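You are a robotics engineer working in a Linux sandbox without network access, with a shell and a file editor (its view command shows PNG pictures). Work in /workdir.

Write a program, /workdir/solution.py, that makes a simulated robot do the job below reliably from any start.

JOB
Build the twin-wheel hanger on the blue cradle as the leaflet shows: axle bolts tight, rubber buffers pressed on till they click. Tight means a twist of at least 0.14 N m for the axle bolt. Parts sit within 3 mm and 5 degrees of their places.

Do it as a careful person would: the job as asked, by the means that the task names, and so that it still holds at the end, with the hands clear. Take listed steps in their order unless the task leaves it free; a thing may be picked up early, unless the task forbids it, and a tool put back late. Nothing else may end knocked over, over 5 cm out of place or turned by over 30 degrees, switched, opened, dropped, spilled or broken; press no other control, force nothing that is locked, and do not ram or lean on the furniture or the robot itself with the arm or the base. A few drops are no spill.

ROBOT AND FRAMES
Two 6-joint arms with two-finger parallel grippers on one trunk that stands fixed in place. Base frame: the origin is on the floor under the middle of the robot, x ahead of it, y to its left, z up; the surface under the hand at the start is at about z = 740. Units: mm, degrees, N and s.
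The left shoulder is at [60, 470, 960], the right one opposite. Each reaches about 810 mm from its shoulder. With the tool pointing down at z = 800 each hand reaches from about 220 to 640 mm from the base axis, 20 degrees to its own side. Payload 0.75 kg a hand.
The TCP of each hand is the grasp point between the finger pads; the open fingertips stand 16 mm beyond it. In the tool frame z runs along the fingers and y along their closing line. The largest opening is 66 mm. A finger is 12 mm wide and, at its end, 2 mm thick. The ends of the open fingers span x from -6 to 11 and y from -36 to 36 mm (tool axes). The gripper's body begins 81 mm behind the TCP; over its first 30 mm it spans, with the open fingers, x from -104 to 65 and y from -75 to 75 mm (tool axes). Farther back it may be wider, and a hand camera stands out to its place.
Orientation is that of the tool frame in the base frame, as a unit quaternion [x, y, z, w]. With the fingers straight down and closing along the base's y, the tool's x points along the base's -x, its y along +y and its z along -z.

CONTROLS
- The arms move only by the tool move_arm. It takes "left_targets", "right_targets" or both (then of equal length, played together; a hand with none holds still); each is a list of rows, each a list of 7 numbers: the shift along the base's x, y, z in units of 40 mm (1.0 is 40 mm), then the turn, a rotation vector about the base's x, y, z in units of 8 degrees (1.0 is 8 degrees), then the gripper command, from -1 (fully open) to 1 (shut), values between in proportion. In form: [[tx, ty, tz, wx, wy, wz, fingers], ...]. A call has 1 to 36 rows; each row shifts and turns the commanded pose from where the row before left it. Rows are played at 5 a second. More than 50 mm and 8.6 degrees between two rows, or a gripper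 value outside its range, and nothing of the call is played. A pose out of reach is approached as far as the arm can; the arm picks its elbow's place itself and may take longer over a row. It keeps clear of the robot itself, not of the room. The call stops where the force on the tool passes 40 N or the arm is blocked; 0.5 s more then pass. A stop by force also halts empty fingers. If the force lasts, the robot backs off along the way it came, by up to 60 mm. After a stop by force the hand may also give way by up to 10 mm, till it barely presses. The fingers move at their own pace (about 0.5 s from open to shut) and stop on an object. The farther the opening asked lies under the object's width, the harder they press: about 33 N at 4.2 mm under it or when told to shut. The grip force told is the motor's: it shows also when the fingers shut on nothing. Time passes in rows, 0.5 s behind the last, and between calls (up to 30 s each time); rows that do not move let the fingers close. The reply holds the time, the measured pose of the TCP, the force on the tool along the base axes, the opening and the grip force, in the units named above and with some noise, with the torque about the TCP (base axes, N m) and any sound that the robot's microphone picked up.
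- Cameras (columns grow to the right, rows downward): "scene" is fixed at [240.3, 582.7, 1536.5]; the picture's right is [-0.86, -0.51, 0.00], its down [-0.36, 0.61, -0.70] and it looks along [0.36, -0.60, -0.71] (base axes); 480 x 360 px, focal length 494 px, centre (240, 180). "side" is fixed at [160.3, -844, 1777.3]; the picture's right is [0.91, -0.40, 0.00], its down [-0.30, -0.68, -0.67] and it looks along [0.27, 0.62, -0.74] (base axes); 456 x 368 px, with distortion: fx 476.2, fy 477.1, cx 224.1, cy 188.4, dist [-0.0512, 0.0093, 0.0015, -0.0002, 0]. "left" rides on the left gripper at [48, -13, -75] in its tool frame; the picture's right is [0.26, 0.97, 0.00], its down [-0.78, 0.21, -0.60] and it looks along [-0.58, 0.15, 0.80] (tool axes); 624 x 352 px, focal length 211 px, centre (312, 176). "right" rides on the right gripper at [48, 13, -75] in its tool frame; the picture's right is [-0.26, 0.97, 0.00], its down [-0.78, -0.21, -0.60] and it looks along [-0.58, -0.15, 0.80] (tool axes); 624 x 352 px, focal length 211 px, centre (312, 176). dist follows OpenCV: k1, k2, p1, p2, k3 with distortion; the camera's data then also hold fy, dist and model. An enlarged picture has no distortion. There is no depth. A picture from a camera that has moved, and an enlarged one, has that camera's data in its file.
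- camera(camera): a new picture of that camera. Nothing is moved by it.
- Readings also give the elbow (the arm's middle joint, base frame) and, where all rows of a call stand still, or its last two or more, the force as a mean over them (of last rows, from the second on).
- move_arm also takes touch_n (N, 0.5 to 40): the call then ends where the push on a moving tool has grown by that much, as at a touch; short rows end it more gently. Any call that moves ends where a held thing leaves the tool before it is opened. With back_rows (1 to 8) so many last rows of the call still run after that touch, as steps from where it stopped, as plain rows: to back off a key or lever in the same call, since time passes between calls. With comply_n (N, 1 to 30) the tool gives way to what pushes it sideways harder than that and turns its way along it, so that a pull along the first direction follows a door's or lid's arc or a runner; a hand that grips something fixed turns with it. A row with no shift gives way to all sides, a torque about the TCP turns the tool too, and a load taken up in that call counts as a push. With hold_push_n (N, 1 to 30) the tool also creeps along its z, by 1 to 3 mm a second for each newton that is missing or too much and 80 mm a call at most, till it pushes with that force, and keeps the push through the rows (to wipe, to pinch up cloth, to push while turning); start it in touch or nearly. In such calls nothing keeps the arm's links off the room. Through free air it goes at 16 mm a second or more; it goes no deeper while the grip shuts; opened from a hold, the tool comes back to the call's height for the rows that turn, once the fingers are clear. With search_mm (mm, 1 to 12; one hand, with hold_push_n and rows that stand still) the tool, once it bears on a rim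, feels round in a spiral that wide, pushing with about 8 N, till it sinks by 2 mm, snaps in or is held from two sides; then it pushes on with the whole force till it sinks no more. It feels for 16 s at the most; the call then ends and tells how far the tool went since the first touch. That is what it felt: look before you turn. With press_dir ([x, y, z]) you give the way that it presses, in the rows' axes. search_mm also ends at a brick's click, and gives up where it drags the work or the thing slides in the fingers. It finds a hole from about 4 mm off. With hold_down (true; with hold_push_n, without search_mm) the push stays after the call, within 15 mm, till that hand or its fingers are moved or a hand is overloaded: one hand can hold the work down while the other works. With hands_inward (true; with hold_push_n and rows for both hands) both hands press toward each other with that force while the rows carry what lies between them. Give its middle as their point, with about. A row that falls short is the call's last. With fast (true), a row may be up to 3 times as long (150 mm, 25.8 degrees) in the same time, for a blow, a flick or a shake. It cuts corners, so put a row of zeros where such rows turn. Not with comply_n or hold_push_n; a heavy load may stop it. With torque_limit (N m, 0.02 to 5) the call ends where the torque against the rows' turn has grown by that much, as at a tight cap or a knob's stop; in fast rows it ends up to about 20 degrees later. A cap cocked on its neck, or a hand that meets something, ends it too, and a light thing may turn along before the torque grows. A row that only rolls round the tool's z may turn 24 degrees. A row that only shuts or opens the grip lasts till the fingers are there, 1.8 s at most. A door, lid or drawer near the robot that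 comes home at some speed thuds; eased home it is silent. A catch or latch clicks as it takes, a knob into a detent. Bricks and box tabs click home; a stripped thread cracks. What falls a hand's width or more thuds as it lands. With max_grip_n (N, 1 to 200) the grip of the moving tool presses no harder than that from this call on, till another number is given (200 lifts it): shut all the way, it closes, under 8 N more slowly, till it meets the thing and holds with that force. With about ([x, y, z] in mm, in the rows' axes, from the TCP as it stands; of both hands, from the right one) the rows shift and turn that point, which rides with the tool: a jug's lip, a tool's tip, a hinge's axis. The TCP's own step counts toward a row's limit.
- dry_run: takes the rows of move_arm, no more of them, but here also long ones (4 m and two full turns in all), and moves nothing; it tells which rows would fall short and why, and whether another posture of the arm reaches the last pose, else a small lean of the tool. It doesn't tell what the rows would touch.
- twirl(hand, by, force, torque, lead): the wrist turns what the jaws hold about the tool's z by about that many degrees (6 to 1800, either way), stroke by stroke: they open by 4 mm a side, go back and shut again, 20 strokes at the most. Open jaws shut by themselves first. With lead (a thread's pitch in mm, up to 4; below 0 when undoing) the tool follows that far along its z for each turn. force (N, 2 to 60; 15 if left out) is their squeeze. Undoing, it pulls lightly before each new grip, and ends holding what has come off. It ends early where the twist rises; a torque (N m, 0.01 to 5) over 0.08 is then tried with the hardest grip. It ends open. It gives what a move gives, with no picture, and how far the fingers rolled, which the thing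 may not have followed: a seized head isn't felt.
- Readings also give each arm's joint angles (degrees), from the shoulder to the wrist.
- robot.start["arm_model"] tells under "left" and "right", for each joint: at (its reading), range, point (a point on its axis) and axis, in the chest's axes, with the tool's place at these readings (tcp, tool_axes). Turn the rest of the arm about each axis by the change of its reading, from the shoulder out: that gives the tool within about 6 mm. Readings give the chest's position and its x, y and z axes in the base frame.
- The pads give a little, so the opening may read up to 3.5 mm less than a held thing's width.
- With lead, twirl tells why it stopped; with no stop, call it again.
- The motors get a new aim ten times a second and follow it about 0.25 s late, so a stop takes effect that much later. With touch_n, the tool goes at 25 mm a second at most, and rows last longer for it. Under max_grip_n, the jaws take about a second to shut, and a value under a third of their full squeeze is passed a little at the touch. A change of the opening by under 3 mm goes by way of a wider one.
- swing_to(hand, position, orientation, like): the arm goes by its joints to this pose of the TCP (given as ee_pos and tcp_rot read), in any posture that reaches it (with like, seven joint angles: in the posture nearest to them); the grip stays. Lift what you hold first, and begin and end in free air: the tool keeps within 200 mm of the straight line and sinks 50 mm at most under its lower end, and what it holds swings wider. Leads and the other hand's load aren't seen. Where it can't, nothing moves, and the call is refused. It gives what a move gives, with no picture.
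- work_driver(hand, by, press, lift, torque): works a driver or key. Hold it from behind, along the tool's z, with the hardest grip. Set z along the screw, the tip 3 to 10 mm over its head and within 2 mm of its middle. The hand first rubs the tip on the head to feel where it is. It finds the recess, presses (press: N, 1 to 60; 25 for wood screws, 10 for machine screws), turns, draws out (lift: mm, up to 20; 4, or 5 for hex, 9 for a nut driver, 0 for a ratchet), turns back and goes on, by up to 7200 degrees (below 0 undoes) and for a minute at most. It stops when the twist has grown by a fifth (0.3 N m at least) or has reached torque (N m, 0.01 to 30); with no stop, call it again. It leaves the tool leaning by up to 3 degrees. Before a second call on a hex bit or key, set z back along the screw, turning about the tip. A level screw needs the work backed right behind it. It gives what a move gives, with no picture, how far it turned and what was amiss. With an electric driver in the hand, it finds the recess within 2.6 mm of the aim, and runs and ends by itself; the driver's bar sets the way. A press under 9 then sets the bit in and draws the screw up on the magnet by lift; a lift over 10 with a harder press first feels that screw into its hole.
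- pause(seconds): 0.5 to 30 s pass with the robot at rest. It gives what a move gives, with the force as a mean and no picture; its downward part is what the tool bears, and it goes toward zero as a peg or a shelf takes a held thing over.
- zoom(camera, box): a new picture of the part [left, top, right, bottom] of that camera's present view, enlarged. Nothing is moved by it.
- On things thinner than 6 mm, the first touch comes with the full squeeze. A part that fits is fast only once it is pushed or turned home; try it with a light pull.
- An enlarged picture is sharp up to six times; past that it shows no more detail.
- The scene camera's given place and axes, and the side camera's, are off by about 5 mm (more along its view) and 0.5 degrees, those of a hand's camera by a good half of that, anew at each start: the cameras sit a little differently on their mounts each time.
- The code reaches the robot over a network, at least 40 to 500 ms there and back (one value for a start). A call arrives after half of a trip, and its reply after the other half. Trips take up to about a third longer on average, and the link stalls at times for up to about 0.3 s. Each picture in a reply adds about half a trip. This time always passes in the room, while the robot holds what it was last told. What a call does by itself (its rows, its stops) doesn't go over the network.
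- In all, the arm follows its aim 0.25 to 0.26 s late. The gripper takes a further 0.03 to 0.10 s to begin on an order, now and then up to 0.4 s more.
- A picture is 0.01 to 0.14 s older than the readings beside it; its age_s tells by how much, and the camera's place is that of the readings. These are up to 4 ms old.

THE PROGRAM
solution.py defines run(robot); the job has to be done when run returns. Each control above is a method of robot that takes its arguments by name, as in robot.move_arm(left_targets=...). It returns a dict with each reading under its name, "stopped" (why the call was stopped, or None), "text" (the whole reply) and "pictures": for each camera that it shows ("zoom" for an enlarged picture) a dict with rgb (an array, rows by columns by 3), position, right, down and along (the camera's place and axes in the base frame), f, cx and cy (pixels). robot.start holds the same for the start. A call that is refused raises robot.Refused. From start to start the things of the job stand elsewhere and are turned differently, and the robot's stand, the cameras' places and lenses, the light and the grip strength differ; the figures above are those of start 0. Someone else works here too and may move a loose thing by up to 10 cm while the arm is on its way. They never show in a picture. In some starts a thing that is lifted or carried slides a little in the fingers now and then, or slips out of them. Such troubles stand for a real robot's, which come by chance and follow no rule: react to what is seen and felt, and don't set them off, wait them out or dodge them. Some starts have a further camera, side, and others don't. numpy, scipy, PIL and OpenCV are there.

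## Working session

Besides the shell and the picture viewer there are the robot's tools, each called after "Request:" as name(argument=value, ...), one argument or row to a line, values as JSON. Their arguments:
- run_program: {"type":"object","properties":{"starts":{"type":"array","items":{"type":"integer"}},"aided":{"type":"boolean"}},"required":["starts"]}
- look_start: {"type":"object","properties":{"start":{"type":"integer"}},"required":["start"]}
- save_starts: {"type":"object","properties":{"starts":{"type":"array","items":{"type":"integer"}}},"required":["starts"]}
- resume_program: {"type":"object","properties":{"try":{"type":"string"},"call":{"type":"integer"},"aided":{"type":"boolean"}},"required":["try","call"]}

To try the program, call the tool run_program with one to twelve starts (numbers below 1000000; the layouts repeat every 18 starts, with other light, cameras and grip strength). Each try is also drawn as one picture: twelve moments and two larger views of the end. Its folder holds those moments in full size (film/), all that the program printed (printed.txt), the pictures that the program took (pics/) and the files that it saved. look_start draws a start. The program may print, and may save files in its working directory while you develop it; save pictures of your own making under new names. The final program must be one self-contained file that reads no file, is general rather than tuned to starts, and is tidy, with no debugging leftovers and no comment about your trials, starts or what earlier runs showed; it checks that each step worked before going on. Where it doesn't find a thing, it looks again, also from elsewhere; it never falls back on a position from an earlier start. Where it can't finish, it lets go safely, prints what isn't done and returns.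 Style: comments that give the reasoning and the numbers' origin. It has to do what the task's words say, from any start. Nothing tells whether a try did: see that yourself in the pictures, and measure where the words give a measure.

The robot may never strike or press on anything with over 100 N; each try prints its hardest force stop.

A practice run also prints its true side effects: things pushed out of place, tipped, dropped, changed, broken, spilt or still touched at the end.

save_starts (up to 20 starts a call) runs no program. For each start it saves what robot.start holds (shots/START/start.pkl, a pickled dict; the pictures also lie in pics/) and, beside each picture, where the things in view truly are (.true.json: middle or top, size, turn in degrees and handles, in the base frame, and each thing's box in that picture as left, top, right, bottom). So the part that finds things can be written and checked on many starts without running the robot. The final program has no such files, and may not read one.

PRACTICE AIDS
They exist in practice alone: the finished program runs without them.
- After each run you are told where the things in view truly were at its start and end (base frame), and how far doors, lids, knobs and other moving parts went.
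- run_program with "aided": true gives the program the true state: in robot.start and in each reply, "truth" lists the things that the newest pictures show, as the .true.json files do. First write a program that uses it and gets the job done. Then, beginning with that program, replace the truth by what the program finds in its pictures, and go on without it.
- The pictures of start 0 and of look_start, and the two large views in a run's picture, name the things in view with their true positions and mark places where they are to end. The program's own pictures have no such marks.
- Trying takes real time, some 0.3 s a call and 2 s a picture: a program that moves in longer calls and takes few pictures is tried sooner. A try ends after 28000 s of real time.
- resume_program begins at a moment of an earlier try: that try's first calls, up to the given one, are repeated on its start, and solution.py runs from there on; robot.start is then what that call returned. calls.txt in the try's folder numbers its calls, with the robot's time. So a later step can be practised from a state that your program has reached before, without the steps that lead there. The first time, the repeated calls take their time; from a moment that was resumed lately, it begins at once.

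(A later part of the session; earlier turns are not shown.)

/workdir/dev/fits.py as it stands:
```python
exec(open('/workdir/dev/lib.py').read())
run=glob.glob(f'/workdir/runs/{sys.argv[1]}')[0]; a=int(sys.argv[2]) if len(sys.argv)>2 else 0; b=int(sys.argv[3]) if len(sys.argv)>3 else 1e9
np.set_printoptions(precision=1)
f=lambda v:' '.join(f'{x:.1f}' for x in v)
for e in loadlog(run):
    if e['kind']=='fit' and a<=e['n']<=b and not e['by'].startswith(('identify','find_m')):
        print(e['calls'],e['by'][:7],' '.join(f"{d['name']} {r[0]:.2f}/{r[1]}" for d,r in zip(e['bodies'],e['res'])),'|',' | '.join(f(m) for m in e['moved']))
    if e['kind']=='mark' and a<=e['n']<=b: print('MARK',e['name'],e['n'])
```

```bash
cd /workdir && cat src/j_job.py
```

```text
# ----------------------------------------------------------------------------------------------
# The job, in the leaflet's order
# ----------------------------------------------------------------------------------------------

class Job(Hands):
    def __init__(self, robot):
        super().__init__(robot)
        self.refused, self.upset = robot.Refused, False
        self.obstacles = []     # where the fingertips met something that was not seen
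        self.steps = {'find the cradle': self.begin, 'put the frame on its pins': self.place_frame}
        for actions in ([('slide in the {} wheel', self.place_wheel)], [('put in the {} bush', self.place_bush)],
                        [('lay on the {} washer', self.place_washer)],
                        [('put in the {} bolt', self.place_bolt), ('tighten the {} bolt', self.tighten)],
                        [('press on the {} buffer', self.place_buffer)]):
            for name, side in SIDES.items():
                self.steps.update({words.format(name): partial(action, side) for words, action in actions})

    def choose(self, name, side):
        """The part that is in a hand already, or else the one nearest to its seat."""
        for arm in self.arms:
            if arm.part and arm.part.name == name:
                return arm.part
            if arm.part:
                self.put_away(arm)
        self.search(name)
        parts = [part for part in self.loose if part.name == name]
        if not parts:
            raise Trouble(f'no {name} is to be found')
        return min(parts, key=lambda part: norm(part.p - self.seat(name, side)[:3, 3]))

    def inspect(self, arm, thing, seat):
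        """Rises and looks at a thing that was let go at its seat; gives how far it is off (mm)."""
        self.rise(arm)
        thing.T = seat()
        self.locate(arm, thing, seat)
        note(thing.name, 'off', thing.p - seat()[:3, 3])
        return thing.p - seat()[:3, 3]

    def accept(self, part):
        self.loose.remove(part)
        self.built.append(part)

    @contextmanager
    def relying_on(self, part, arm):
        """If a grip fails for the second time at what is done within, this part may have been pushed from its place."""
        try:
            yield
        except Trouble:
            if arm.troubles:
                self.built.remove(part)
                self.loose.append(part)
            raise

    def place_frame(self):
        """The frame is lifted onto the cradle by its tail. That grip has neither the reach nor the room to set
        it on the pins, so it is wheeled there by a fork."""
        frame, seat = self.frame, self.cradle.T @ FRAME_SEAT
        for _ in range(10):
            self.search('frame')
            if frame.T is None:
                raise Trouble('the frame is not to be found')
            at_pins = app(frame.T @ inv(FRAME_SEAT), PIVOT) - app(self.cradle.T, PIVOT)
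            note('frame', frame.p - seat[:3, 3], rotvec(frame.T[:3, :3]), at_pins)
            if frame.held:
                self.put_away(next(arm for arm in self.arms if arm.part))
            elif norm(at_pins[:2]) < 2 and max(frame.p[2] - seat[2, 3], at_pins[2]) < 2.5 and norm(rotvec(frame.T[:3, :3])) < 3:
                frame.T = level(frame.T, seat[2, 3])
                self.built.append(frame)
                return
            elif self.on_cradle(frame.T):
                self.wheel_frame(seat, True)
            else:
                if not self.plan_lift(frame.T, 2):
                    self.look_over_frame()
                if not (self.plan_lift(frame.T, 2) and self.lift_frame()):
                    self.wheel_frame(self.place_to_lift_from(), False)
        raise Trouble('the frame does not get onto its pins')

    def on_cradle(self, T):
        return (abs(app(inv(self.cradle.T) @ T, [*FRAME_WEIGHT_AT, 0])[:2]) < [90, 122]).all()

    def look_at_frame(self, arm):
        view = self.locate(arm, self.frame)
        if not self.on_cradle(self.frame.T):
            self.measure_rest(view)

    def look_over_frame(self):
        ways = self.room(self.frame).reaches(self.arms, self.frame, self.frame.T)
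        if not ways:
            raise Trouble('the frame is out of reach')
        arm, key = min(ways, key=lambda key: ways[key][0])
        self.use(arm)
        self.travel(arm, raised(ways[arm, key][1], 70), FULLY_OPEN)
        self.look_at_frame(arm)

    def plan_lift(self, T, gap):
        """The easiest arm and grip to take the frame from a pose to the cradle, with this gap round the fingers."""
        room, options = self.room(self.frame), []
        for grip in map(tail_grip, (15, 20, 25, 30)):
            sweep = [app(T @ pose([-back, 0, 0]) @ grip, hand_points(opening)[0]) for back, opening in ((6, 46), (0, 46), (0, 38))]
            if room.gap(np.vstack(sweep), self.frame) > gap and all(norm(app(T @ grip, TIP) - spot) > 10 for spot in self.obstacles):
                options += [(strain(arm, T @ grip) + room.crowding(T @ grip, 46, self.frame) + strain(arm, stage @ grip), arm, grip)
                            for arm in self.arms for stage in self.stages(self.frame)]
        best = min(options, key=lambda option: option[0], default=[np.inf])
        return best[1:] if best[0] < 20 else None

    def place_to_lift_from(self):
        """The nearest pose on the wooden rest that leaves room for the fingers under the tail."""
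        steps = np.r_[np.arange(-36, 37, 6), np.arange(48, 200, 16), -np.arange(48, 200, 16)]
        moves = product(steps, steps, (0, 15, -15, 30, -30), (6.5, 4))
        for x, y, turn, gap in sorted(moves, key=lambda move: norm(move[:2]) + 2 * abs(move[2]) - 8 * move[3]):
            T = level(self.frame.T, BENCH) @ pose([x, y, 0]) @ about([-30, 0, 0], rz(turn))
            if abs(self.floor(app(T, self.frame.underside), self.frame).max() - BENCH - REST_TOP) < 1:      # on the rest and on nothing else
                T = self.frame_at_rest(T)
                if self.plan_lift(T, gap):
                    note('shift', x, y, turn, gap)
                    return T
        raise Trouble('there is no way to get the fingers under the frame')

    def lift_frame(self):
        """Tells if the frame is lifted; a look from close by may show that there is no room for the fingers."""
        frame, over = self.frame, None
        for _ in range(3):
            plan = self.plan_lift(frame.T, 2) or self.plan_lift(frame.T, 0.5)
            if not plan:
                return False
            arm, grip = plan
            behind = frame.T @ pose([-5, 0, 0]) @ grip
            if over is not None and arm is over[0] and (abs(pose_error(behind, over[1])) < 11).all():
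                break
            over = arm, behind
            self.use(arm)
            self.travel(arm, raised(behind, HOVER + 15), FULLY_OPEN)
            self.look_at_frame(arm)
        note('lift', arm.side[0], round(angle(grip[:3, 2], -UP)))
        if self.descend(arm, behind, 46, 14) > 2:
            self.obstacles.append(app(frame.T @ grip, TIP))
            raise Trouble('the fingers do not get down beside the tail of the frame')
        # The fingers push the frame ahead of them, before and after they have centred it, to be sure of the touch.
        for ahead in (2.5, 4.5):
            arm.set_fingers(41)
            for _ in range(3):
                arm.nudge(frame.T @ pose([ahead, 0, 0]) @ grip, TIP)
            arm.set_fingers(0, max_grip_n=HARDEST)
        frame.T, start = arm.T @ inv(grip), arm.T
        if not 33 < arm.width < 38:
            raise Trouble('the grip on the frame failed')
        self.take_hold(arm, frame, inv(grip))
        try:
            self.rise(arm, 14)
            self.measure_hold(arm, (frame.middle, frame.radius))
            note('hold', pose_error(inv(arm.in_hand), grip, TIP))
            if norm(rotvec((arm.in_hand @ grip)[:3, :3])) > 5:
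                raise Trouble('the frame tips in the fingers')
        except Trouble:
            arm.in_hand = inv(grip)
            arm.follow(arm.line(start), 4, push=0)
            self.let_go(arm)
            arm.follow(arm.line(behind), 4, push=0)
            raise
        return True

    def wheel_frame(self, goal, onto_pins):
        """Moves the frame like a barrow: a fork is lifted, and the far end of the crossbar slides along, so that
        the grip bears no twist. On the cradle the tail is lifted 7 mm over the pins. On the bench it goes higher,
        or it would drag the rest along."""
        frame, room = self.frame, self.room(self.frame)
        floor, high = (BENCH + CRADLE_TOP, 17) if self.on_cradle(goal) else (BENCH, 36)

        def tilted(T, side, height=high):
            return level(T, floor) @ about([0, -118 * side, 0], rx(side * height / 118 / RAD))

        def ways(T):
            drag = {side: max(-self.rest.gap(app(tilted(T, side), frame.underside)), 0) if self.rest.T is not None else 0 for side in (1, -1)}
            return {(arm, key): [(cost + strain(arm, tilted(T, key[1][0]) @ inv(T) @ tool)) / 2 + drag[key[1][0]]]
                    for (arm, key), (cost, tool, *_) in room.reaches(self.arms, frame, T).items()}

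        here = ways(frame.T)
        cost, arm, key = best_carry(here, ways(goal))
        if cost > 25:       # half the turn, for now
            goal, onto_pins = self.frame_at_rest(goal @ pose(R=rz(heading((inv(goal) @ frame.T)[:, 0]) / 2))), False
            cost, arm, key = best_carry(here, ways(goal))
        if cost == np.inf:
            raise Trouble('the frame is out of reach')
        note('wheel', arm.side[0], key, round(cost, 1))
        self.pick(arm, key, frame)
        tool = lambda T, height=high: tilted(T, key[1][0], height) @ inv(arm.in_hand)
        try:
            arm.load *= 0.7
            up = tool(frame.T)
            arm.follow([*arm.line(up), *arm.line(tool(goal), up)], 8, push=0)
            if onto_pins:
                for height in (16, 13):
                    self.measure_hold(arm, (frame.middle, frame.radius))
                    arm.settle(tool(goal, height), self.lead_point(arm), 0.7, 5)
                arm.lower(tool(goal, 0), self.lead_point(arm), 1.5, 10, PIN_TOP - 4, 25, partial(tool, goal))
                note('left', round(frame.p[2] - goal[2, 3], 1))
                arm.relax()
            else:
                arm.follow(arm.line(goal @ inv(arm.in_hand)), 5, push=arm.load)
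        finally:
            self.let_go(arm)
        self.rise(arm)
        frame.T = goal
        self.look_at_frame(arm)

    def place_wheel(self, side):
        """The wheel is set on the wooden pad, which is as high as the frame's plate, and slid into the fork."""
        wheel, seat = self.choose('wheel', side), lambda: self.seat('wheel', side)
        in_fork = not wheel.held and norm(wheel.p - seat()[:3, 3]) < SLIDE - 5
        arm = self.fetch(wheel, seat(), not in_fork)
        if not in_fork:
            goal = self.bring(arm, lambda: seat() @ pose([-SLIDE, 0, 0]), planned=seat())
            arm.lower(raised(goal, -3), self.lead_point(arm), 1.5, 7)
        centred = lambda: pose([*(seat()[:2, 3] - wheel.p[:2]), 0]) @ arm.T
        try:
            arm.follow(arm.line(centred()), 6, push=1.5)
            self.measure_hold(arm, (wheel.middle, 40))
            arm.settle(centred(), self.lead_point(arm), 0.4, 6)
        finally:        # lifted from under the fork, it would take the frame along
            self.let_go(arm)
        if norm(self.inspect(arm, wheel, seat)[:2]) > 1.5:      # the chamfer of its bore takes up 2.6 mm
            raise Trouble('the wheel is not under the hole of its fork')
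        self.accept(wheel)

    def place_bush(self, side):
        """The bush falls the last 3.5 mm, as the fingertips reach under its flange."""
        if not self.seated('wheel', side):
            self.place_wheel(side)
        bush, seat = self.choose('bush', side), lambda: self.seat('bush', side)
        if bush.held or norm(bush.p - seat()[:3, 3]) > 3:
            entry = FORK_TOP - PLATE - 3.5
            arm = self.fetch(bush, raised(seat(), 3.5))
            goal = self.bring(arm, lambda: raised(seat(), 3.5), entry, watched=True)
            self.insert(arm, entry, (goal, 5.5))
            with self.relying_on(self.seated('wheel', side), arm):      # its tip pushes the wheel into line
                left = arm.lower(goal, self.lead_point(arm), 1.5, 9, entry - 10)
                note('bush left', round(left, 1))
                if left > entry - 10:
                    raise Trouble('the bush does not go into the wheel')
            self.let_go(arm)
            if norm(self.inspect(arm, bush, seat)) > 3:
                raise Trouble('the bush is not home')
        bush.T = level(bush.T, seat()[2, 3])
        self.accept(bush)

    def place_washer(self, side):
        """A washer is as wide as the flange under it: if it lands askew, fingers that close on both bring them into line."""
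        washer, bush = self.choose('washer', side), self.seated('bush', side)
        seat = lambda: pose([*app(bush.T, 27 * UP)[:2], self.seat('washer', side)[2, 3]])
        tips_at = lambda height: raised(goal, seat()[2, 3] + height - self.fingertip_height(arm, goal))
        off = washer.p - seat()[:3, 3]
        if washer.held or norm(off) > 8:
            arm = self.fetch(washer, seat())
            goal = self.bring(arm, seat, 2.0)
            arm.lower(tips_at(0.5), self.lead_point(arm), 1.0, 6)
            arm.settle(tips_at(0.5), self.lead_point(arm), 0.6, 3)
        else:       # the fingers have to close along the line on which it is off
            poses = [(10 * (1 - (T[:2, 1] @ unit(off[:2])) ** 2), T) for key, _, poses in grips(washer, seat()) if key[1] == 'top' for _, T in poses]
            (_, goal, opening), arm = min(((self.room().easiest(arm, poses, 26, washer), arm) for arm in self.arms), key=lambda way: way[0][0])
            if goal is None:
                raise Trouble('the washer is out of reach')
            self.use(arm)
            self.travel(arm, raised(goal, HOVER), FULLY_OPEN)
            self.locate(arm, washer)
            self.descend(arm, tips_at(-2.5), opening)
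            arm.settle(tips_at(-2.5), TIP, 1.0)
            arm.set_fingers(washer.width - 0.5)      # they just touch; a squeeze would shoot the washer out like a pip
        self.let_go(arm)
        if norm(self.inspect(arm, washer, seat)[:2]) > 1.8:      # so much the bush's chamfer takes up
            raise Trouble('the washer is not in line with its bush')
        self.accept(washer)

    def place_bolt(self, side):
        """The tip is aimed at the washer's hole, and from there on at the thread."""
        loose = lambda: raised(self.seat('bolt', side), THREAD)
        if 'bolt' in self.missing() and self.lost_at is not None and norm((self.lost_at - loose()[:3, 3])[:2]) < 15:
            bolt = Part('bolt')     # it may have fallen into its hole
            bolt.T = loose()
            if self.find_standing(self.go_to_bolt(bolt)[0], bolt, side) is not None:
                return self.built.append(bolt)
        if not self.seated('washer', side):
            self.place_washer(side)
        bolt, washer = self.choose('bolt', side), self.seated('washer', side)
        planned = raised(loose(), 14)       # from here it may fall the rest of the way
        arm = self.fetch(bolt, planned)
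        entry = SEATS['washer'] + washer.height - SEATS['bolt'] - THREAD
        goal = self.bring(arm, lambda: pose([*washer.p[:2], loose()[2, 3]]), entry, planned, watched=True, beside=washer)
        on_axle = self.tool_for(arm, loose(), goal)
        with self.relying_on(washer, arm):
            self.insert(arm, entry, (goal, 3.5), (on_axle, 9))
        arm.lower(raised(on_axle, max(washer.p[2] + 4 - self.fingertip_height(arm, on_axle), 1)), self.lead_point(arm), 2.0, 8, patience=5)
        note('bolt in', bolt.p - loose()[:3, 3])
        self.let_go(arm)
        self.rise(arm)
        bolt.T = loose()
        if self.find_standing(arm, bolt, side) is None:
            self.forget(bolt)
            raise Trouble('the bolt is not seen standing in its bush')
        self.accept(bolt)

    def find_standing(self, arm, bolt, side):
        """Measures a bolt that stands in its bush; gives its height over its seat, or None if it is not there.
        The second look is from a little higher, where it glints differently."""
        was = bolt.T
        for again in (False, True):
            if again:
                self.step_back(arm)
            view = self.sight(arm, (app(self.seat('bolt', side), (bolt.grip + 2) * UP), 22))
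            seat, start, options = self.seat('bolt', side), view.T, []
            for height, yaw in product((0.5, THREAD), (0, 20, 40)):
                bolt.T, view.T = raised(seat, height) @ pose(R=rz(yaw)), start
                tilt = 0.6 + height / 6
                freedom = Freedom(bolt, [0.8, 0.8, 1.5, tilt, tilt, 7], pose(app(self.frame.T, [0, side * AXLE_Y, FORK_TOP])))
                options.append((fit(view, [bolt], [freedom, Freedom(view, view.doubt)], self.known)[bolt][0] - height / 300, bolt.T))
            share, bolt.T = max(options, key=lambda option: option[0])
            note('stands', round(share, 2), bolt.p - seat[:3, 3])
            if share > 0.45:
                return bolt.p[2] - seat[2, 3]
        bolt.T = was

    def go_to_bolt(self, bolt):
        """Takes a hand over a bolt that stands; gives the arm, the lean and the first azimuth with which a stroke
        of 60 degrees round it is easiest."""
        room, options = self.room(), []
        for arm, lean, first in product(self.arms, range(10, 55, 5), range(-90, 150, 10)):
            poses = [head_grip(bolt, lean, first - turn) for turn in (0, 30, 60)]
            cost = sum(strain(arm, T) for T in poses)
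            if cost < np.inf:
                options.append((cost + sum(room.crowding(T, 34, bolt) for T in poses), arm, lean, first))
        cost, arm, lean, first = min(options, key=lambda option: option[0], default=[np.inf] * 4)
        if cost == np.inf:
            raise Trouble('the bolt is out of reach')
        note('turn', arm.side[0], lean, first, round(cost, 1))
        self.use(arm)
        self.travel(arm, raised(head_grip(bolt, lean, first - 30), HOVER), FULLY_OPEN)
        return arm, lean, first

    def tighten(self, side):
        """The leaning hand swings round the bolt in strokes of 60 degrees, from one pair of flats to the next.

        Once the bolt is tight, the head's corners prise the fingers apart. Against the hardest grip that takes
        about 0.3 N m, twice what is asked, and the thread bears it."""
        bolt = self.seated('bolt', side)
        arm, lean, first = self.go_to_bolt(bolt)
        height = self.find_standing(arm, bolt, side)
        if height is None:
            raise Trouble('the head of the bolt is not to be made out')
        tool = lambda azimuth: raised(head_grip(bolt, lean, azimuth), -min(height, THREAD + 1))      # as for the seated head
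        arc = lambda start, end: [arm.joints(tool(azimuth)) for azimuth in np.linspace(start, end, 13)[1:]]
        start = first - (first - heading(bolt.T[:, 0]) - 30) % 60       # here the fingers face two flats
        arm.follow(arm.line(raised(tool(start), HOVER)))
        self.descend(arm, tool(start), 34)
        arm.set_fingers(0, max_grip_n=HARDEST)
        flats, twists = 18.6, [0.0, 0.0]        # the flats are 19 mm apart, and the pads give
        for stroke in range(28):
            # Near its seat the bolt is felt in short steps, so that the fingers never ride over the corners.
            near, azimuth = min(height, THREAD) - stroke * PITCH / 6 < 1.3, start
            while azimuth > first - 60:
                step = 60 if not near else 15 if twists[-1] < np.median(twists) + 0.07 and arm.width < flats + 0.3 else 6
                arm.follow(arc(azimuth, max(azimuth - step, first - 60)), 40, 0, bool(azimuth == start), push=2)
                if not 15 < arm.width < 23:
                    raise Trouble('the fingers have lost the head of the bolt')
                idle, azimuth, flats = np.median(twists), azimuth - step, min(flats, arm.width)
                twists.append(arm.twist)
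                if min(twists[-2:]) > idle + 0.2 or (arm.width > flats + 0.9 and arm.twist > idle + 0.004 * arm.squeeze):
                    note('tight', stroke, arm.width, idle, twists[-5:], arm.squeeze)
                    self.let_go(arm, 6)
                    self.rise(arm)
                    height = self.find_standing(arm, bolt, side)
                    if height is None or height > THREAD / 2 + 0.3:
                        raise Trouble('the bolt is stiff, but its head is not seen on the washer')
                    return
            arm.follow(arc(first - 60, first), 40, 34, True)
            start = first
        raise Trouble('the bolt does not get tight')

    def askew(self):
        """Tells if the frame's play on its pins takes one of its ends near the 3 mm that are allowed."""
        ends = [[0, STUD_Y, 0], [0, -STUD_Y, 0]]
        return norm(app(self.frame.T, ends) - app(self.cradle.T @ FRAME_SEAT, ends), axis=1).max() > 2.2

    def place_buffer(self, side):
        """Only the click tells that a buffer is home: without it, it stands just 1 mm higher. It takes some 7 N."""
        buffer, seat = self.choose('buffer', side), lambda: self.seat('buffer', side)
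        entry, clicked = STUD_TOP - PLATE, lambda: any(arm.clicked for arm in self.arms)
        on_stud, last = not buffer.held and norm(buffer.p - seat()[:3, 3]) < entry, self.seated('buffer', -side)
        if not on_stud:
            for arm in self.arms:
                arm.clicked = False
        if not clicked() or (last and self.askew()):
            upright = on_stud and angle(buffer.T[:3, 2], UP) < 8      # one that sits cocked is lifted off first
            arm = self.fetch(buffer, seat(), not on_stud)
            if not upright:
                goal = self.bring(arm, seat, entry, watched=True)
                if arm.lower(raised(goal, entry - 5), self.lead_point(arm), 1.0, 10, 2, 35) > 2.5:
                    raise Trouble('the buffer does not go onto its stud')
            try:
                arm.set_fingers(0, max_grip_n=25)
                for push in (4, 6, 9, 12, 16, 20):
                    down = np.clip(buffer.p[2] - seat()[2, 3], 0, 3.5) + 0.5
                    arm.follow(arm.line(raised(arm.T, -down)), 2, push=push)
                    if clicked():
                        break
                note('buffer', arm.clicked, push, buffer.p - seat()[:3, 3])
                arm.relax()
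                # The bolts have turned the frame to the end of its play; the buffer is a handle to set it straight.
                straighten = about(app(self.cradle.T, PIVOT), rz(-heading(self.frame.T[:, 0])))
                arm.settle(straighten @ arm.T, TIP, 0.8, 6)
                for thing in self.built:
                    thing.T = straighten @ thing.T
            finally:        # pulled up, it would take the frame along
                self.let_go(arm)
            if norm(self.inspect(arm, buffer, seat)) > 3 or not clicked():
                raise Trouble('the buffer has not clicked home')
            note('yaw', heading(self.frame.T[:, 0]))
            if last and self.askew():
                raise Trouble('the frame stands askew on its pins')
        self.accept(buffer)

    def clear_up(self):
        for arm in self.arms:
            if arm.part:
                self.put_away(arm)
            self.park(arm)

    def attempt(self, words, action):
        """Does a step, with up to 15 tries; tells if it is done."""
        for _ in range(15):
            try:
                if self.upset:
                    self.recover()
                self.upset = False
                action()
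                mark(self, words)
                return True
            except (Trouble, self.refused, ValueError, IndexError) as trouble:      # the last two: a fit with nothing to go by
                print(f'{words}: {trouble}')
                self.upset = True
        return False


def run(robot):
    job = Job(robot)
    left = list(job.steps)
    while left and job.attempt(left[0], job.steps[left[0]]):
        del left[0]
    if not job.attempt('take the hands clear', job.clear_up):
        left.append('take the hands clear')
    print('Not done: ' + '; '.join(left) if left else 'The hanger is built.')
```

```bash
cd /workdir && cat src/i_hands.py
```

```text
# ----------------------------------------------------------------------------------------------
# Handling: measuring from close by, picking up and setting down
# ----------------------------------------------------------------------------------------------

WEIGHT = dict(frame=4.7, wheel=0.4, bush=0.15, washer=0.05, bolt=0.35, buffer=0.05)     # N, from their sizes
HARDEST, EMPTY = 200, 3.0       # the squeeze that lifts the limit, and the opening under which nothing is held
SQUEEZE = dict(frame=HARDEST, wheel=15, bush=25, washer=12, bolt=25, buffer=15)         # N
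PIVOT = np.array([np.mean(PINS), 0, 0])     # on the cradle; the frame has some 2 degrees of play about it


class Hands(Bench):
    # ---- measuring ----

    def sight(self, arm, spot, hiding=()):
        """A view, with the arm measured against the cradle and the hanger as far as they are in it."""
        view = arm.look(spot)
        start = view.T = arm.model(view.q) @ arm.mount
        arm.believe(view, arm.camera_doubt(view.q))
        before = [thing.T for thing in self.built]
        camera = Freedom([view, arm.part] if arm.part else view, arm.camera_doubt(view.q))
        play = [Freedom(self.built, [0.3, 0.3, 0, 0, 0, 1], self.cradle.T @ pose(PIVOT))] if self.built else []
        found = fit(view, [self.cradle, *self.built[:1]], [camera, *play], [*self.known, *hiding]).values()
        count = sum(n for _, n in found)
        if count < 60 or sum(share * n for share, n in found) < FOUND * count:
            view.T, camera.doubt = start, arm.camera_doubt(view.q)
            for thing, T in zip(self.built, before):
                thing.T = T
        view.doubt = camera.doubt + np.diag([0.3] * 3 + [0.1] * 3) ** 2
        arm.believe(view, view.doubt)
        return view

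    def step_back(self, arm):
        arm.follow(arm.line(pose([-12, 12 * SIDES[arm.side], 20]) @ arm.T), 15)

    def locate(self, arm, thing, seat=None):
        """Measures a thing from close by, and if need be from a little higher, where it glints differently.
        If it isn't about where it was, it has to be looked for anew."""
        lying = 45 < angle(thing.T[:3, 2], UP) < 135
        for again in (False, True):
            if again:
                self.step_back(arm)
            view = self.sight(arm, (thing.middle, thing.radius + 10))
            start, was, options = view.T, seat() if seat else thing.T, []
            for wider in (1, 2.5):
                view.T, thing.T = start, was
                rest = [3, 4, 4] if wider > 1 and (thing.name != 'bolt' or thing.fallen) else [0.5] * 3     # it may lie on other things
                sigma = wider * np.r_[3, 3, 2, 2, 2, 2] if thing is self.frame else [2.5 * wider, 2.5 * wider, *rest, 5 * wider * lying]
                share, count = fit(view, [thing], [Freedom(thing, sigma, pose(thing.middle)), Freedom(view, view.doubt)], self.known)[thing]
                if count > 25 and (thing is self.frame or has_colour(view, thing, self.known)):
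                    options.append((share - 0.13 * (wider > 1 and thing.name == 'bolt') - 0.05 * (wider > 1), thing.T, view.T))
                    if share > (0.6 if thing.name in ('frame', 'bolt') else 0.8):
                        break
            if not seat and thing is not self.frame and thing.fallen and not any(option[0] > 0.8 for option in options):
                view.T = start      # from afar, one pose is easily taken for another
                score, T = self.best_pose(view, app(was, thing.centre), thing)
                if score > 0.7:
                    options.append((score - 0.1, T, start))
            share, thing.T, view.T = max(options, key=lambda option: option[0], default=(0, was, start))
            if share > (0.45 if thing.name == 'bolt' else 0.58):
                arm.believe(view, view.doubt)
                return view
            thing.T, view.T = was, start
        self.forget(thing)
        if isinstance(thing, Part):
            self.scan(arm, view, [thing.name])
            self.mistaken.append(self.lost_at)
        raise Trouble(f'the {thing.name} is not where it was expected')

    def post_watcher(self, arm, place):
        """Takes the other hand to where it sees a place from the side, past this hand's body. The robot halts
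        an arm whose middle line comes within some 115 mm of the other's, so they keep well apart."""
        other, options = self.arms[1 - self.arms.index(arm)], []
        for turn, distance in product((0, 15, -15, 30, -30, 45, -45), (235, 280)):
            azimuth = heading(place - other.shoulder) + turn
            T = pose([*place[:2], BENCH + 125], rz(azimuth)) @ pose([-distance, 0, 0], tool_axes(0, 20))
            sight = app(inv(arm.T), np.linspace(place, app(T, other.mount[:3, 3]), 60))
            past = np.maximum(BODY[0] - sight, sight - BODY[1]).max(1).min()
            apart = norm(other.links(other.joints(T))[:, None] - arm.links(arm.q), axis=-1).min()
            if strain(other, T) < np.inf:
                options.append((max(175 - apart, 0) / 5 + max(8 - past, 0) / 3 + abs(turn) / 20 + distance / 45, T))
        if options:
            self.travel(other, min(options, key=lambda option: option[0])[1], FULLY_OPEN)
            return other

    def measure_hold(self, arm, spot, watcher=None):
        """Measures the arm and how the thing sits in its fingers; gives the views. The thing turns most easily
        about their closing line, and may have slid."""
        self.check_grip(arm)
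        part, views = arm.part, [self.sight(watcher, spot, make_fingers(arm.width, arm.T))] if watcher else []
        views.append(self.sight(arm, spot))
        options, watched_from = [], views[0].T
        if part.name == 'bolt' and abs(arm.in_hand[1, 2]) < 0.5:      # the opening tells if flats or corners face the fingers
            arm.in_hand = arm.in_hand @ pose(R=rz(heading(arm.in_hand[1, :2]) - 90 * (arm.width > 19.6)))
        pads = arm.T @ pose(TIP - [0, 0, 4])
        for slid, turned in [(1, 0), (3.5, 0)] + [(2, turned) for turned in (15, -15, 30, -30) if watcher]:
            part.T, views[0].T = pads @ pose(R=ry(turned)) @ inv(pads) @ arm.T @ arm.in_hand, watched_from
            freedom = Freedom(part, [1.5 * slid, 0.6, 1.5 * slid, 1.5 * slid, 3 * slid, 1.5 * slid], pads)
            share, count = fit(views, [part], [freedom] + [Freedom(view, view.doubt) for view in views[:-1]],
                               self.known + make_fingers(arm.width, arm.T))[part]
            options.append(((share - 0.08 * (slid > 1)) * (count > 15), part.T))
            if options[-1][0] > 0.78:
                break
        share, T = max(options, key=lambda option: option[0])
        if share > 0.4:
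            arm.in_hand = inv(arm.T) @ T
        arm.carry_along()
        if share <= 0.4:
            raise Trouble(f'the {part.name} is not to be seen in the hand')
        return views

    # ---- picking up ----

    def descend(self, arm, goal, opening, over=6.0):
        """From the height of a look, takes the open fingers down round a thing; the last stretch goes by feel.
        Tells how far they stay short."""
        arm.follow(arm.line(raised(goal, over + 1), raised(goal, HOVER)), 10, opening, fingers_first=True)
        arm.settle(raised(goal, over), TIP, 1.0, 3)
        return arm.lower(goal, TIP, 2.0, 10)

    @contextmanager
    def risking(self, tool):
        """If what is done within goes wrong, this tool pose is shunned from then on."""
        self.failed.append(tool)
        yield
        self.failed.pop()

    def take_hold(self, arm, thing, in_hand):
        arm.part, arm.in_hand, thing.held = thing, in_hand, True
        arm.load, arm.source, arm.troubles = WEIGHT[thing.name], thing.T, 0

    def pick(self, arm, key, thing):
        """Grips a thing where it lies. If a look from close by shows it elsewhere, the hand goes there and looks again."""
        self.use(arm)
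        over = None
        for _ in range(3):
            room = self.room(thing)
            room.favourite = over
            way = room.reaches([arm], thing, thing.T, [(arm, key)]).get((arm, key))
            if not way:
                raise Trouble(f'the {thing.name} is out of reach')
            _, goal, opening, width = way
            if over is not None and (abs(pose_error(goal, over)) < 10).all():
                break
            over = goal
            with self.risking(goal):
                self.travel(arm, raised(goal, HOVER), FULLY_OPEN)
            self.locate(arm, thing)
        with self.risking(goal):
            if self.descend(arm, goal, opening) > 5:        # a fingertip may have landed on it
                self.rise(arm)
                note('wider')
                if self.descend(arm, goal, min(opening + 8, FULLY_OPEN)) > 5.5:
                    raise Trouble(f'the fingers do not get down round the {thing.name}')
            note('short', round(arm.T[2, 3] - goal[2, 3], 1))
            arm.set_fingers(0, max_grip_n=SQUEEZE[thing.name])
            if not width - 5.5 < arm.width < width + 2:
                raise Trouble(f'the grip on the {thing.name} failed')
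        # The closing fingers push the thing to the middle between them, and turn it square to them.
        hold = inv(arm.T) @ thing.T
        if thing is self.frame:
            square, point = turn_onto(hold[:3, 1] * np.sign(hold[1, 1]), [0, 1, 0]), FORK_GRIP * [1, key[1][0], 1]
        elif key[1] == 'pinch':
            square, point = turn_onto(hold[:3, 2] * np.sign(hold[1, 2]), [0, 1, 0]), thing.grip * UP
        else:
            square, point = turn_onto(hold[:3, 2], hold[:3, 2] * [1, 0, 1]), (SHANKS[thing.name][0] if key[1] == 'shank' else thing.grip) * UP
        point = app(hold, point)
        self.take_hold(arm, thing, pose([0, -point[1], 0]) @ about(point, square) @ hold)

    def stages(self, thing):
        """Free places on the cradle where a thing can be set down for a new grip, each 2 mm over its floor."""
        if thing is self.frame:     # on both pads, with its tail beside the pins
            places = [pose([17, 55 * side, PLATE]) for side in (1, -1)]
        elif thing.name == 'wheel':
            places = [pose([-10, 50 * side, PLATE]) for side in (1, -1)]
        else:
            ways = [(0, 0)] if thing.name != 'bolt' else []
            if thing.name == 'bolt' or angle(thing.T[:3, 2], UP) > 45:       # what lies badly is first laid down better
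                ways += [(tilt, yaw) for tilt in thing.rests if 0 < tilt < 180 for yaw in range(0, 360, 45)]
            if not thing.at_rest(thing.T):      # what leans on something may be set down as it is, to topple
                ways += [(angle(thing.T[:3, 2], UP), yaw) for yaw in range(0, 360, 45)]
            places = [pose([-65, 65 * side, 0]) @ thing.resting(*way) for side in (1, -1) for way in ways]
        places = [raised(self.cradle.T @ place, CRADLE_TOP + 2) for place in places]
        return [T for T in places if all(norm(app(T, thing.centre) - part.middle) > 50 for part in self.loose if part is not thing)]

    def plan(self, thing, seat, stages):
        """The arm and grip that take a thing to its seat. Where no one grip serves well at both ends, they take
        it to a stage instead. Costs up to 7 are easy; a stage costs 4."""
        here, there = (self.room(thing, T).reaches(self.arms, thing, T) for T in (thing.T, seat))
        best = *best_carry(here, there), None
        for stage in stages:
            if best[0] > 7 and (abs(pose_error(stage, thing.T)) > 15).any():
                between = self.room(thing).reaches(self.arms, thing, stage, {*here, *there})
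                cost, arm, key = best_carry(here, between)
                cost += min(best_carry(between, there)[0], 25) + 4
                best = min(best, (cost, arm, key, stage), key=lambda plan: plan[0])
        return best

    def fetch(self, thing, seat, may_lift=True):
        """Grips a thing so that it can be put on its seat; gives the arm."""
        for _ in range(4):
            if thing.held:
                return next(arm for arm in self.arms if arm.part is thing)
            cost, arm, key, stage = self.plan(thing, seat, self.stages(thing) if may_lift else [])
            note(thing.name, arm and arm.side[0], key, round(cost, 1), 'stage' * (stage is not None))
            if arm is None:     # it may not be there at all, or lie otherwise
                self.forget(thing)
                self.mistaken.append(self.lost_at)
                break
            self.pick(arm, key, thing)
            if stage is not None:
                self.set_down(arm, stage)
        raise Trouble(f'there is no way to grip the {thing.name}')

    # ---- carrying and setting down ----

    def check_grip(self, arm):
        if arm.width < EMPTY:
            raise Trouble(f'the {arm.part.name} has slipped from the fingers')

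    def tool_for(self, arm, target, like):
        """The tool pose that gives the held thing this pose. A round part only needs its axis to be right."""
        R = target[:3, :3]
        if arm.part is not self.frame:
            R = turn_onto((like @ arm.in_hand)[:3, 2], R[:, 2]) @ (like @ arm.in_hand)[:3, :3]
        return pose(target[:3, 3], R) @ inv(arm.in_hand)

    def easiest_hold(self, arm, target):
        """The cost and the tool pose of the easiest way to hold the thing in a pose; a round one may be spun."""
        poses = [target @ pose(R=rz(spin)) @ inv(arm.in_hand) for spin in ([0] if arm.part is self.frame else range(0, 360, 5))]
        room = self.room(arm.part, target)
        cost, goal, _ = room.easiest(arm, [(0, T) for T in poses], arm.width, arm.part)
        if goal is not None:
            return cost, goal
        # At need the fingertips may touch first, for they go by feel; the gripper's body has to stay clear.
        dearer = lambda T: 50 if room.gap(app(T, hand_points(arm.width)[1])) > 5 else np.inf
        return min(((strain(arm, T) + dearer(T), T) for T in poses), key=lambda option: option[0])

    def carry(self, arm, target, height, planned=None):
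        """Takes the held thing to a height over a pose, holding it as is easiest in the planned pose."""
        cost, goal = self.easiest_hold(arm, target if planned is None else planned)
        if cost == np.inf:
            raise Trouble(f'the {arm.part.name} is held so that it does not reach its place')
        goal = self.tool_for(arm, target, goal)
        self.use(arm)
        self.rise(arm, 25)      # slowly, for it may stand on a peg
        self.travel(arm, raised(goal, height))
        return goal

    def bring(self, arm, target, entry=0.0, planned=None, watched=False, beside=None):
        """Brings the held thing to 3 mm over a pose's entry, measured from close by; gives the tool pose at the
        target. That is a function, as it may be known better after each look. The hand's own camera can't tell
        a long part's tilt, so the other hand may watch; it also measures a loose part beside the target."""
        part = arm.part
        goal = self.carry(arm, target(), entry + HOVER, planned)
        self.measure_hold(arm, (part.middle - HOVER / 2 * UP, part.radius + HOVER / 2))
        watcher = None
        for look in range(4):
            goal = self.tool_for(arm, target(), goal)
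            if not allowed(arm.joints(raised(goal, entry))):
                raise Trouble(f'the {part.name} has turned in the fingers')
            if look and (abs(pose_error(raised(goal, entry + 10), arm.T)) < [6, 6, 8, 5, 5, 5]).all():
                break
            arm.follow(arm.line(raised(goal, entry + 10)), 8)
            watcher = watcher or watched and self.post_watcher(arm, part.p)
            views = self.measure_hold(arm, (part.middle - 8 * UP, part.radius + 12), watcher)
            if beside:
                was, scene = beside.T, self.known + make_fingers(arm.width, arm.T)
                if fit(views, [beside], [Freedom(beside, [1.5, 1.5, 0.3, 0, 0, 0])], scene)[beside][0] < 0.45:
                    beside.T = was
                if not has_colour(views[0], beside, scene):
                    self.built.remove(beside)
                    self.forget(beside)
                    raise Trouble(f'the {beside.name} is gone from its place')
        else:
            raise Trouble(f'the {part.name} does not keep still in the fingers')
        self.take_aim(arm, raised(goal, entry))
        return goal

    def take_aim(self, arm, goal):
        """Comes down in steps to 3 mm over a pose, so that no joint has to cross its band on the last stretch."""
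        point = self.lead_point(arm)
        for height in (7, 4):
            arm.nudge(raised(goal, height), point)
        arm.settle(raised(goal, 3), point)

    def insert(self, arm, entry, *stages):
        """Takes the tip of the held part into a hole; each stage is a tool pose to aim at and a depth under the entry.

        The arm jitters by more than the hole's play, so the tip may land on the rim. To feel about there for
        long would turn the part in the fingers: it is lifted and aimed anew instead."""
        point, width = self.lead_point(arm), arm.width
        for again in range(3):
            if again:
                top = raised(arm.T, 16)
                arm.follow([*arm.line(top), *arm.line(raised(stages[0][0], entry + 10), top)], 8)
                self.take_aim(arm, raised(stages[0][0], entry))
            for goal, depth in stages:
                left = arm.lower(raised(goal, entry - depth), point, 1.0, 6, patience=5)
            note('peck', arm.part.name, round(left, 1), pose_error(goal, arm.T, point)[:2], round(arm.width - width, 1))
            self.check_grip(arm)
            if abs(arm.width - width) > 0.7:
                raise Trouble(f'the {arm.part.name} has moved in the fingers')
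            if left < 1.5 and norm(pose_error(goal, arm.T, point)[:2]) < 3.5:
                return
        raise Trouble(f'the {arm.part.name} does not go into its hole')

    def lead_point(self, arm):
        """The point of the held thing that has to be most exact, in the tool's frame."""
        return app(arm.in_hand, PIVOT - [FRAME_SEAT[0, 3], 0, 0] if arm.part is self.frame else [0, 0, 0])

    def fingertip_height(self, arm, tool):
        return app(tool, hand_points(arm.width)[0])[:, 2].min()

    def let_go(self, arm, room=5.0):
        part, arm.part, arm.load = arm.part, None, 0.0
        if part:
            part.held = False
        arm.set_fingers(arm.width + 2 + 2 * room)

    def rise(self, arm, height=HOVER):
        arm.follow(arm.line(raised(arm.T, height)), 10)

    def set_down(self, arm, stage):
        """By feel; the next grip begins with a look anyway."""
        part = arm.part
        goal = self.carry(arm, stage, 10)
        self.check_grip(arm)
        arm.lower(raised(goal, -12), app(arm.in_hand, part.centre), 2.0, 8)
        part.T = pose([*part.p[:2], stage[2, 3] - 2], stage[:3, :3])
        arm.part = None
        part.held = False
        self.let_go(arm)
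        self.rise(arm)

    def put_away(self, arm):
        part = arm.part
        places = self.stages(part) + [raised(arm.source, 2)] * (part.name in ('wheel', 'bolt'))
        if not places:
            raise Trouble(f'there is no room to set the {part.name} down')
        self.set_down(arm, min(places, key=lambda place: self.easiest_hold(arm, place)[0]))

    def recover(self):
        """After trouble: makes each arm's command known again and takes its hand clear. A thing that is still
        held gets one more try with the same grip, and is then set down."""
        for arm in sorted(self.arms, key=lambda arm: arm.part is not None):
            try:
                arm.swing(arm.q)
            except arm.robot.Refused:       # next to the other arm or the trunk, only rows take it away
                arm.aim = arm.q
            part = arm.part
            if not part or arm.width < EMPTY:
                self.let_go(arm)
                if part:
                    self.forget(part)
            if arm.T[2, 3] < CARRY_HEIGHT + 30:
                self.rise(arm)
            if not arm.part and any(other.part for other in self.arms):
                self.park(arm)
        for arm in self.arms:
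            if arm.part:
                arm.troubles += 1
                if arm.troubles > 1:
                    self.failed.append(arm.source @ inv(arm.in_hand))
                    self.put_away(arm)
```

```bash
cd /workdir && ls runs/038*302/ | head; sed -n 675,835p runs/038*302/calls.txt | grep -n -i -E "camera|zoom" | head -60; python3 dev/fits.py '038*302' 679 835 | head -80
```

```text
calls.txt
film
film.png
log.pkl
pics
printed.txt
solution.py
4:678 910.6 s camera
5:679 910.7 s zoom
9:683 931.1 s camera
10:684 931.2 s zoom
19:693 944.2 s camera
20:694 944.3 s zoom
23:697 948.8 s camera
24:698 948.9 s zoom
25:699 949.3 s camera
26:700 949.4 s zoom
120:794 1028.4 s camera
121:795 1028.5 s zoom
124:798 1034.0 s camera
125:799 1034.1 s zoom
126:800 1034.4 s camera
127:801 1034.5 s zoom
155:829 1057.8 s camera
156:830 1057.9 s zoom
160:834 1073.2 s camera
161:835 1073.4 s zoom
[678, 679] sight cradle 1.00/156 frame 0.87/386 | -0.3 -0.3 0.6 0.1 -0.0 -0.1 | -0.7 0.2 -0.0 0.0 0.0 -0.2
[678, 679] find_st bolt 0.47/143 | -0.2 -0.1 -0.3 0.0 0.1 -17.1 | 0.0 0.0 0.0 0.0 -0.0 0.0
[678, 679] find_st bolt 0.53/134 | -1.1 0.1 0.8 0.4 0.0 15.4 | 0.2 0.0 -0.1 -0.0 -0.0 -0.0
[678, 679] find_st bolt 0.59/143 | -1.0 0.1 0.7 0.5 0.1 -4.8 | 0.2 0.0 -0.1 -0.0 -0.0 -0.0
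[678, 679] find_st bolt 0.50/143 | -2.1 -0.4 0.5 0.1 -0.8 -20.2 | 0.4 0.1 -0.0 0.0 -0.1 -0.0
[678, 679] find_st bolt 0.55/143 | -1.4 -0.1 -1.5 0.2 0.4 14.8 | 0.2 0.0 0.1 0.0 -0.1 -0.0
[678, 679] find_st bolt 0.57/143 | -1.4 -0.0 -1.4 0.3 0.4 -4.5 | 0.2 0.0 0.1 -0.0 -0.1 -0.0
MARK tighten the left bolt 679
[683, 684] sight cradle 0.00/0 frame 0.00/0 | 0.0 0.0 0.0 0.0 0.0 0.0 | 0.0 0.0 0.0 0.0 0.0 0.0
[683, 684] locate bolt 0.62/156 | -1.1 0.5 -0.0 -0.1 0.1 -0.1 | 0.3 -0.2 0.2 -0.0 -0.1 0.0
[693, 694] sight cradle 1.00/119 frame 0.89/297 | 2.0 0.9 -0.6 0.1 0.3 0.4 | -0.4 0.2 0.0 0.0 -0.0 -0.1
[693, 694] measure bolt 0.68/111 | -0.6 -0.4 0.2 0.9 2.0 0.2
[693, 694] measure bolt 0.67/112 | -0.6 -0.4 0.2 1.4 2.3 0.5
[697, 698] sight cradle 0.97/186 frame 0.77/419 | -1.5 0.5 0.6 0.0 0.0 -0.1 | 0.3 -0.1 0.0 -0.0 -0.0 -0.1
[699, 700] sight cradle 0.98/111 frame 0.88/267 | 1.3 0.5 -0.8 0.1 0.2 0.1 | -0.3 0.1 0.0 0.0 -0.0 0.1
[697, 698] measure bolt 0.73/200 | 0.1 0.0 -0.6 0.2 -1.6 -0.5 | 0.0 -0.0 -0.1 0.0 0.0 0.0
[699, 700] measure bolt 0.73/200 | 0.1 0.0 -0.6 0.2 -1.6 -0.5 | 0.0 -0.0 -0.1 0.0 0.0 0.0
[697, 698] measure bolt 0.74/203 | 0.2 0.0 -0.8 0.5 -1.7 -0.2 | 0.0 -0.0 -0.1 0.0 0.0 -0.0
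[699, 700] measure bolt 0.74/203 | 0.2 0.0 -0.8 0.5 -1.7 -0.2 | 0.0 -0.0 -0.1 0.0 0.0 -0.0
[697, 698] measure bolt 0.74/198 | 0.2 0.0 -0.6 0.0 -16.5 -0.5 | 0.0 -0.0 -0.1 0.0 -0.0 0.0
[699, 700] measure bolt 0.74/198 | 0.2 0.0 -0.6 0.0 -16.5 -0.5 | 0.0 -0.0 -0.1 0.0 -0.0 0.0
[697, 698] measure bolt 0.74/201 | 0.2 0.0 -0.7 0.5 13.3 -0.3 | 0.0 -0.0 -0.0 0.0 0.0 -0.0
[699, 700] measure bolt 0.74/201 | 0.2 0.0 -0.7 0.5 13.3 -0.3 | 0.0 -0.0 -0.0 0.0 0.0 -0.0
[697, 698] measure bolt 0.31/144 | 2.4 0.3 0.0 -0.3 0.7 2.1 | 0.1 0.0 0.0 -0.0 -0.0 0.0
[699, 700] measure bolt 0.31/144 | 2.4 0.3 0.0 -0.3 0.7 2.1 | 0.1 0.0 0.0 -0.0 -0.0 0.0
[697, 698] measure bolt 0.37/226 | -1.2 -0.3 0.9 1.9 13.3 -1.2 | 0.3 0.3 0.3 -0.0 -0.1 0.2
[699, 700] measure bolt 0.37/226 | -1.2 -0.3 0.9 1.9 13.3 -1.2 | 0.3 0.3 0.3 -0.0 -0.1 0.2
[697, 698] bring washer 0.58/154 | 1.6 0.9 0.0 -0.0 -0.0 0.0
[699, 700] bring washer 0.58/154 | 1.6 0.9 0.0 -0.0 -0.0 0.0
[794, 795] sight cradle 1.00/142 frame 0.89/257 | 0.6 0.5 -0.3 0.1 0.0 0.1 | -0.2 0.1 0.0 0.0 -0.0 0.0
[794, 795] measure bolt 0.69/120 | 0.8 0.0 -0.1 0.8 7.3 -0.1
[794, 795] measure bolt 0.71/120 | 0.9 -0.1 -0.1 1.4 8.5 0.6
[798, 799] sight cradle 0.99/185 frame 0.69/396 | -1.6 0.5 0.2 -0.0 -0.1 -0.1 | 0.4 -0.2 0.0 -0.0 -0.0 -0.0
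[800, 801] sight cradle 1.00/137 frame 0.88/222 | 0.6 0.4 -0.5 0.1 0.2 -0.0 | -0.0 -0.0 0.0 0.0 -0.0 0.2
[798, 799] measure bolt 0.83/204 | 0.2 -0.0 -0.3 0.4 -0.5 -0.1 | 0.0 0.0 -0.1 0.0 0.0 0.0
[800, 801] measure bolt 0.83/204 | 0.2 -0.0 -0.3 0.4 -0.5 -0.1 | 0.0 0.0 -0.1 0.0 0.0 0.0
[798, 799] bring washer 0.22/145 | -1.3 -1.0 -0.1 -0.0 -0.0 0.0
[800, 801] bring washer 0.22/145 | -1.3 -1.0 -0.1 -0.0 -0.0 0.0
[829, 830] sight cradle 0.97/108 frame 0.89/188 | -0.5 0.5 -0.3 -0.0 0.1 0.0 | 0.3 -0.2 0.0 0.0 -0.0 0.1
[829, 830] find_st bolt 0.81/151 | 0.1 0.1 2.3 0.3 -0.2 -20.3 | 0.0 -0.1 -0.2 0.0 0.0 0.0
[829, 830] find_st bolt 0.49/142 | 0.1 0.1 2.1 0.2 0.2 -0.4 | -0.1 -0.1 -0.2 0.0 -0.0 -0.0
[829, 830] find_st bolt 0.82/151 | 0.1 0.1 2.3 0.3 -0.2 -0.4 | -0.0 -0.1 -0.2 0.0 0.0 -0.0
[829, 830] find_st bolt 0.59/126 | 0.3 0.2 -0.2 0.3 -0.2 -16.7 | -0.1 -0.0 0.0 -0.0 0.0 -0.0
[829, 830] find_st bolt 0.52/129 | 0.2 0.1 -0.3 -0.1 -0.1 -3.7 | -0.1 -0.0 0.0 -0.0 0.0 -0.0
[829, 830] find_st bolt 0.83/137 | 0.2 0.1 -0.2 0.4 -0.4 -0.5 | -0.0 -0.0 0.0 -0.0 0.0 -0.0
MARK put in the right bolt 830
[834, 835] sight cradle 0.98/206 frame 0.89/510 | -0.9 -1.0 1.0 0.3 0.1 0.1 | 0.2 -0.2 0.0 -0.0 -0.0 0.1
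[834, 835] find_st bolt 0.53/168 | 0.5 -0.2 2.4 -0.2 0.0 -16.6 | -0.1 0.0 -0.1 0.0 0.0 0.0
[834, 835] find_st bolt 0.60/167 | 0.3 -0.3 2.5 -0.4 -0.3 18.8 | -0.0 0.1 -0.1 0.0 0.0 -0.0
[834, 835] find_st bolt 0.60/167 | 0.3 -0.4 2.5 -0.3 -0.2 -0.5 | -0.0 0.1 -0.1 0.0 0.0 0.0
[834, 835] find_st bolt 0.62/168 | 0.2 -0.4 -0.1 -0.7 -0.3 -20.1 | -0.0 0.1 0.0 0.0 0.0 0.0
[834, 835] find_st bolt 0.60/167 | 0.2 -0.3 -0.0 -0.5 -0.4 18.6 | -0.0 0.0 0.0 0.0 0.0 -0.0
[834, 835] find_st bolt 0.62/167 | 0.2 -0.4 -0.1 -0.8 -0.3 -0.4 | -0.0 0.1 0.0 0.0 0.0 0.0
```

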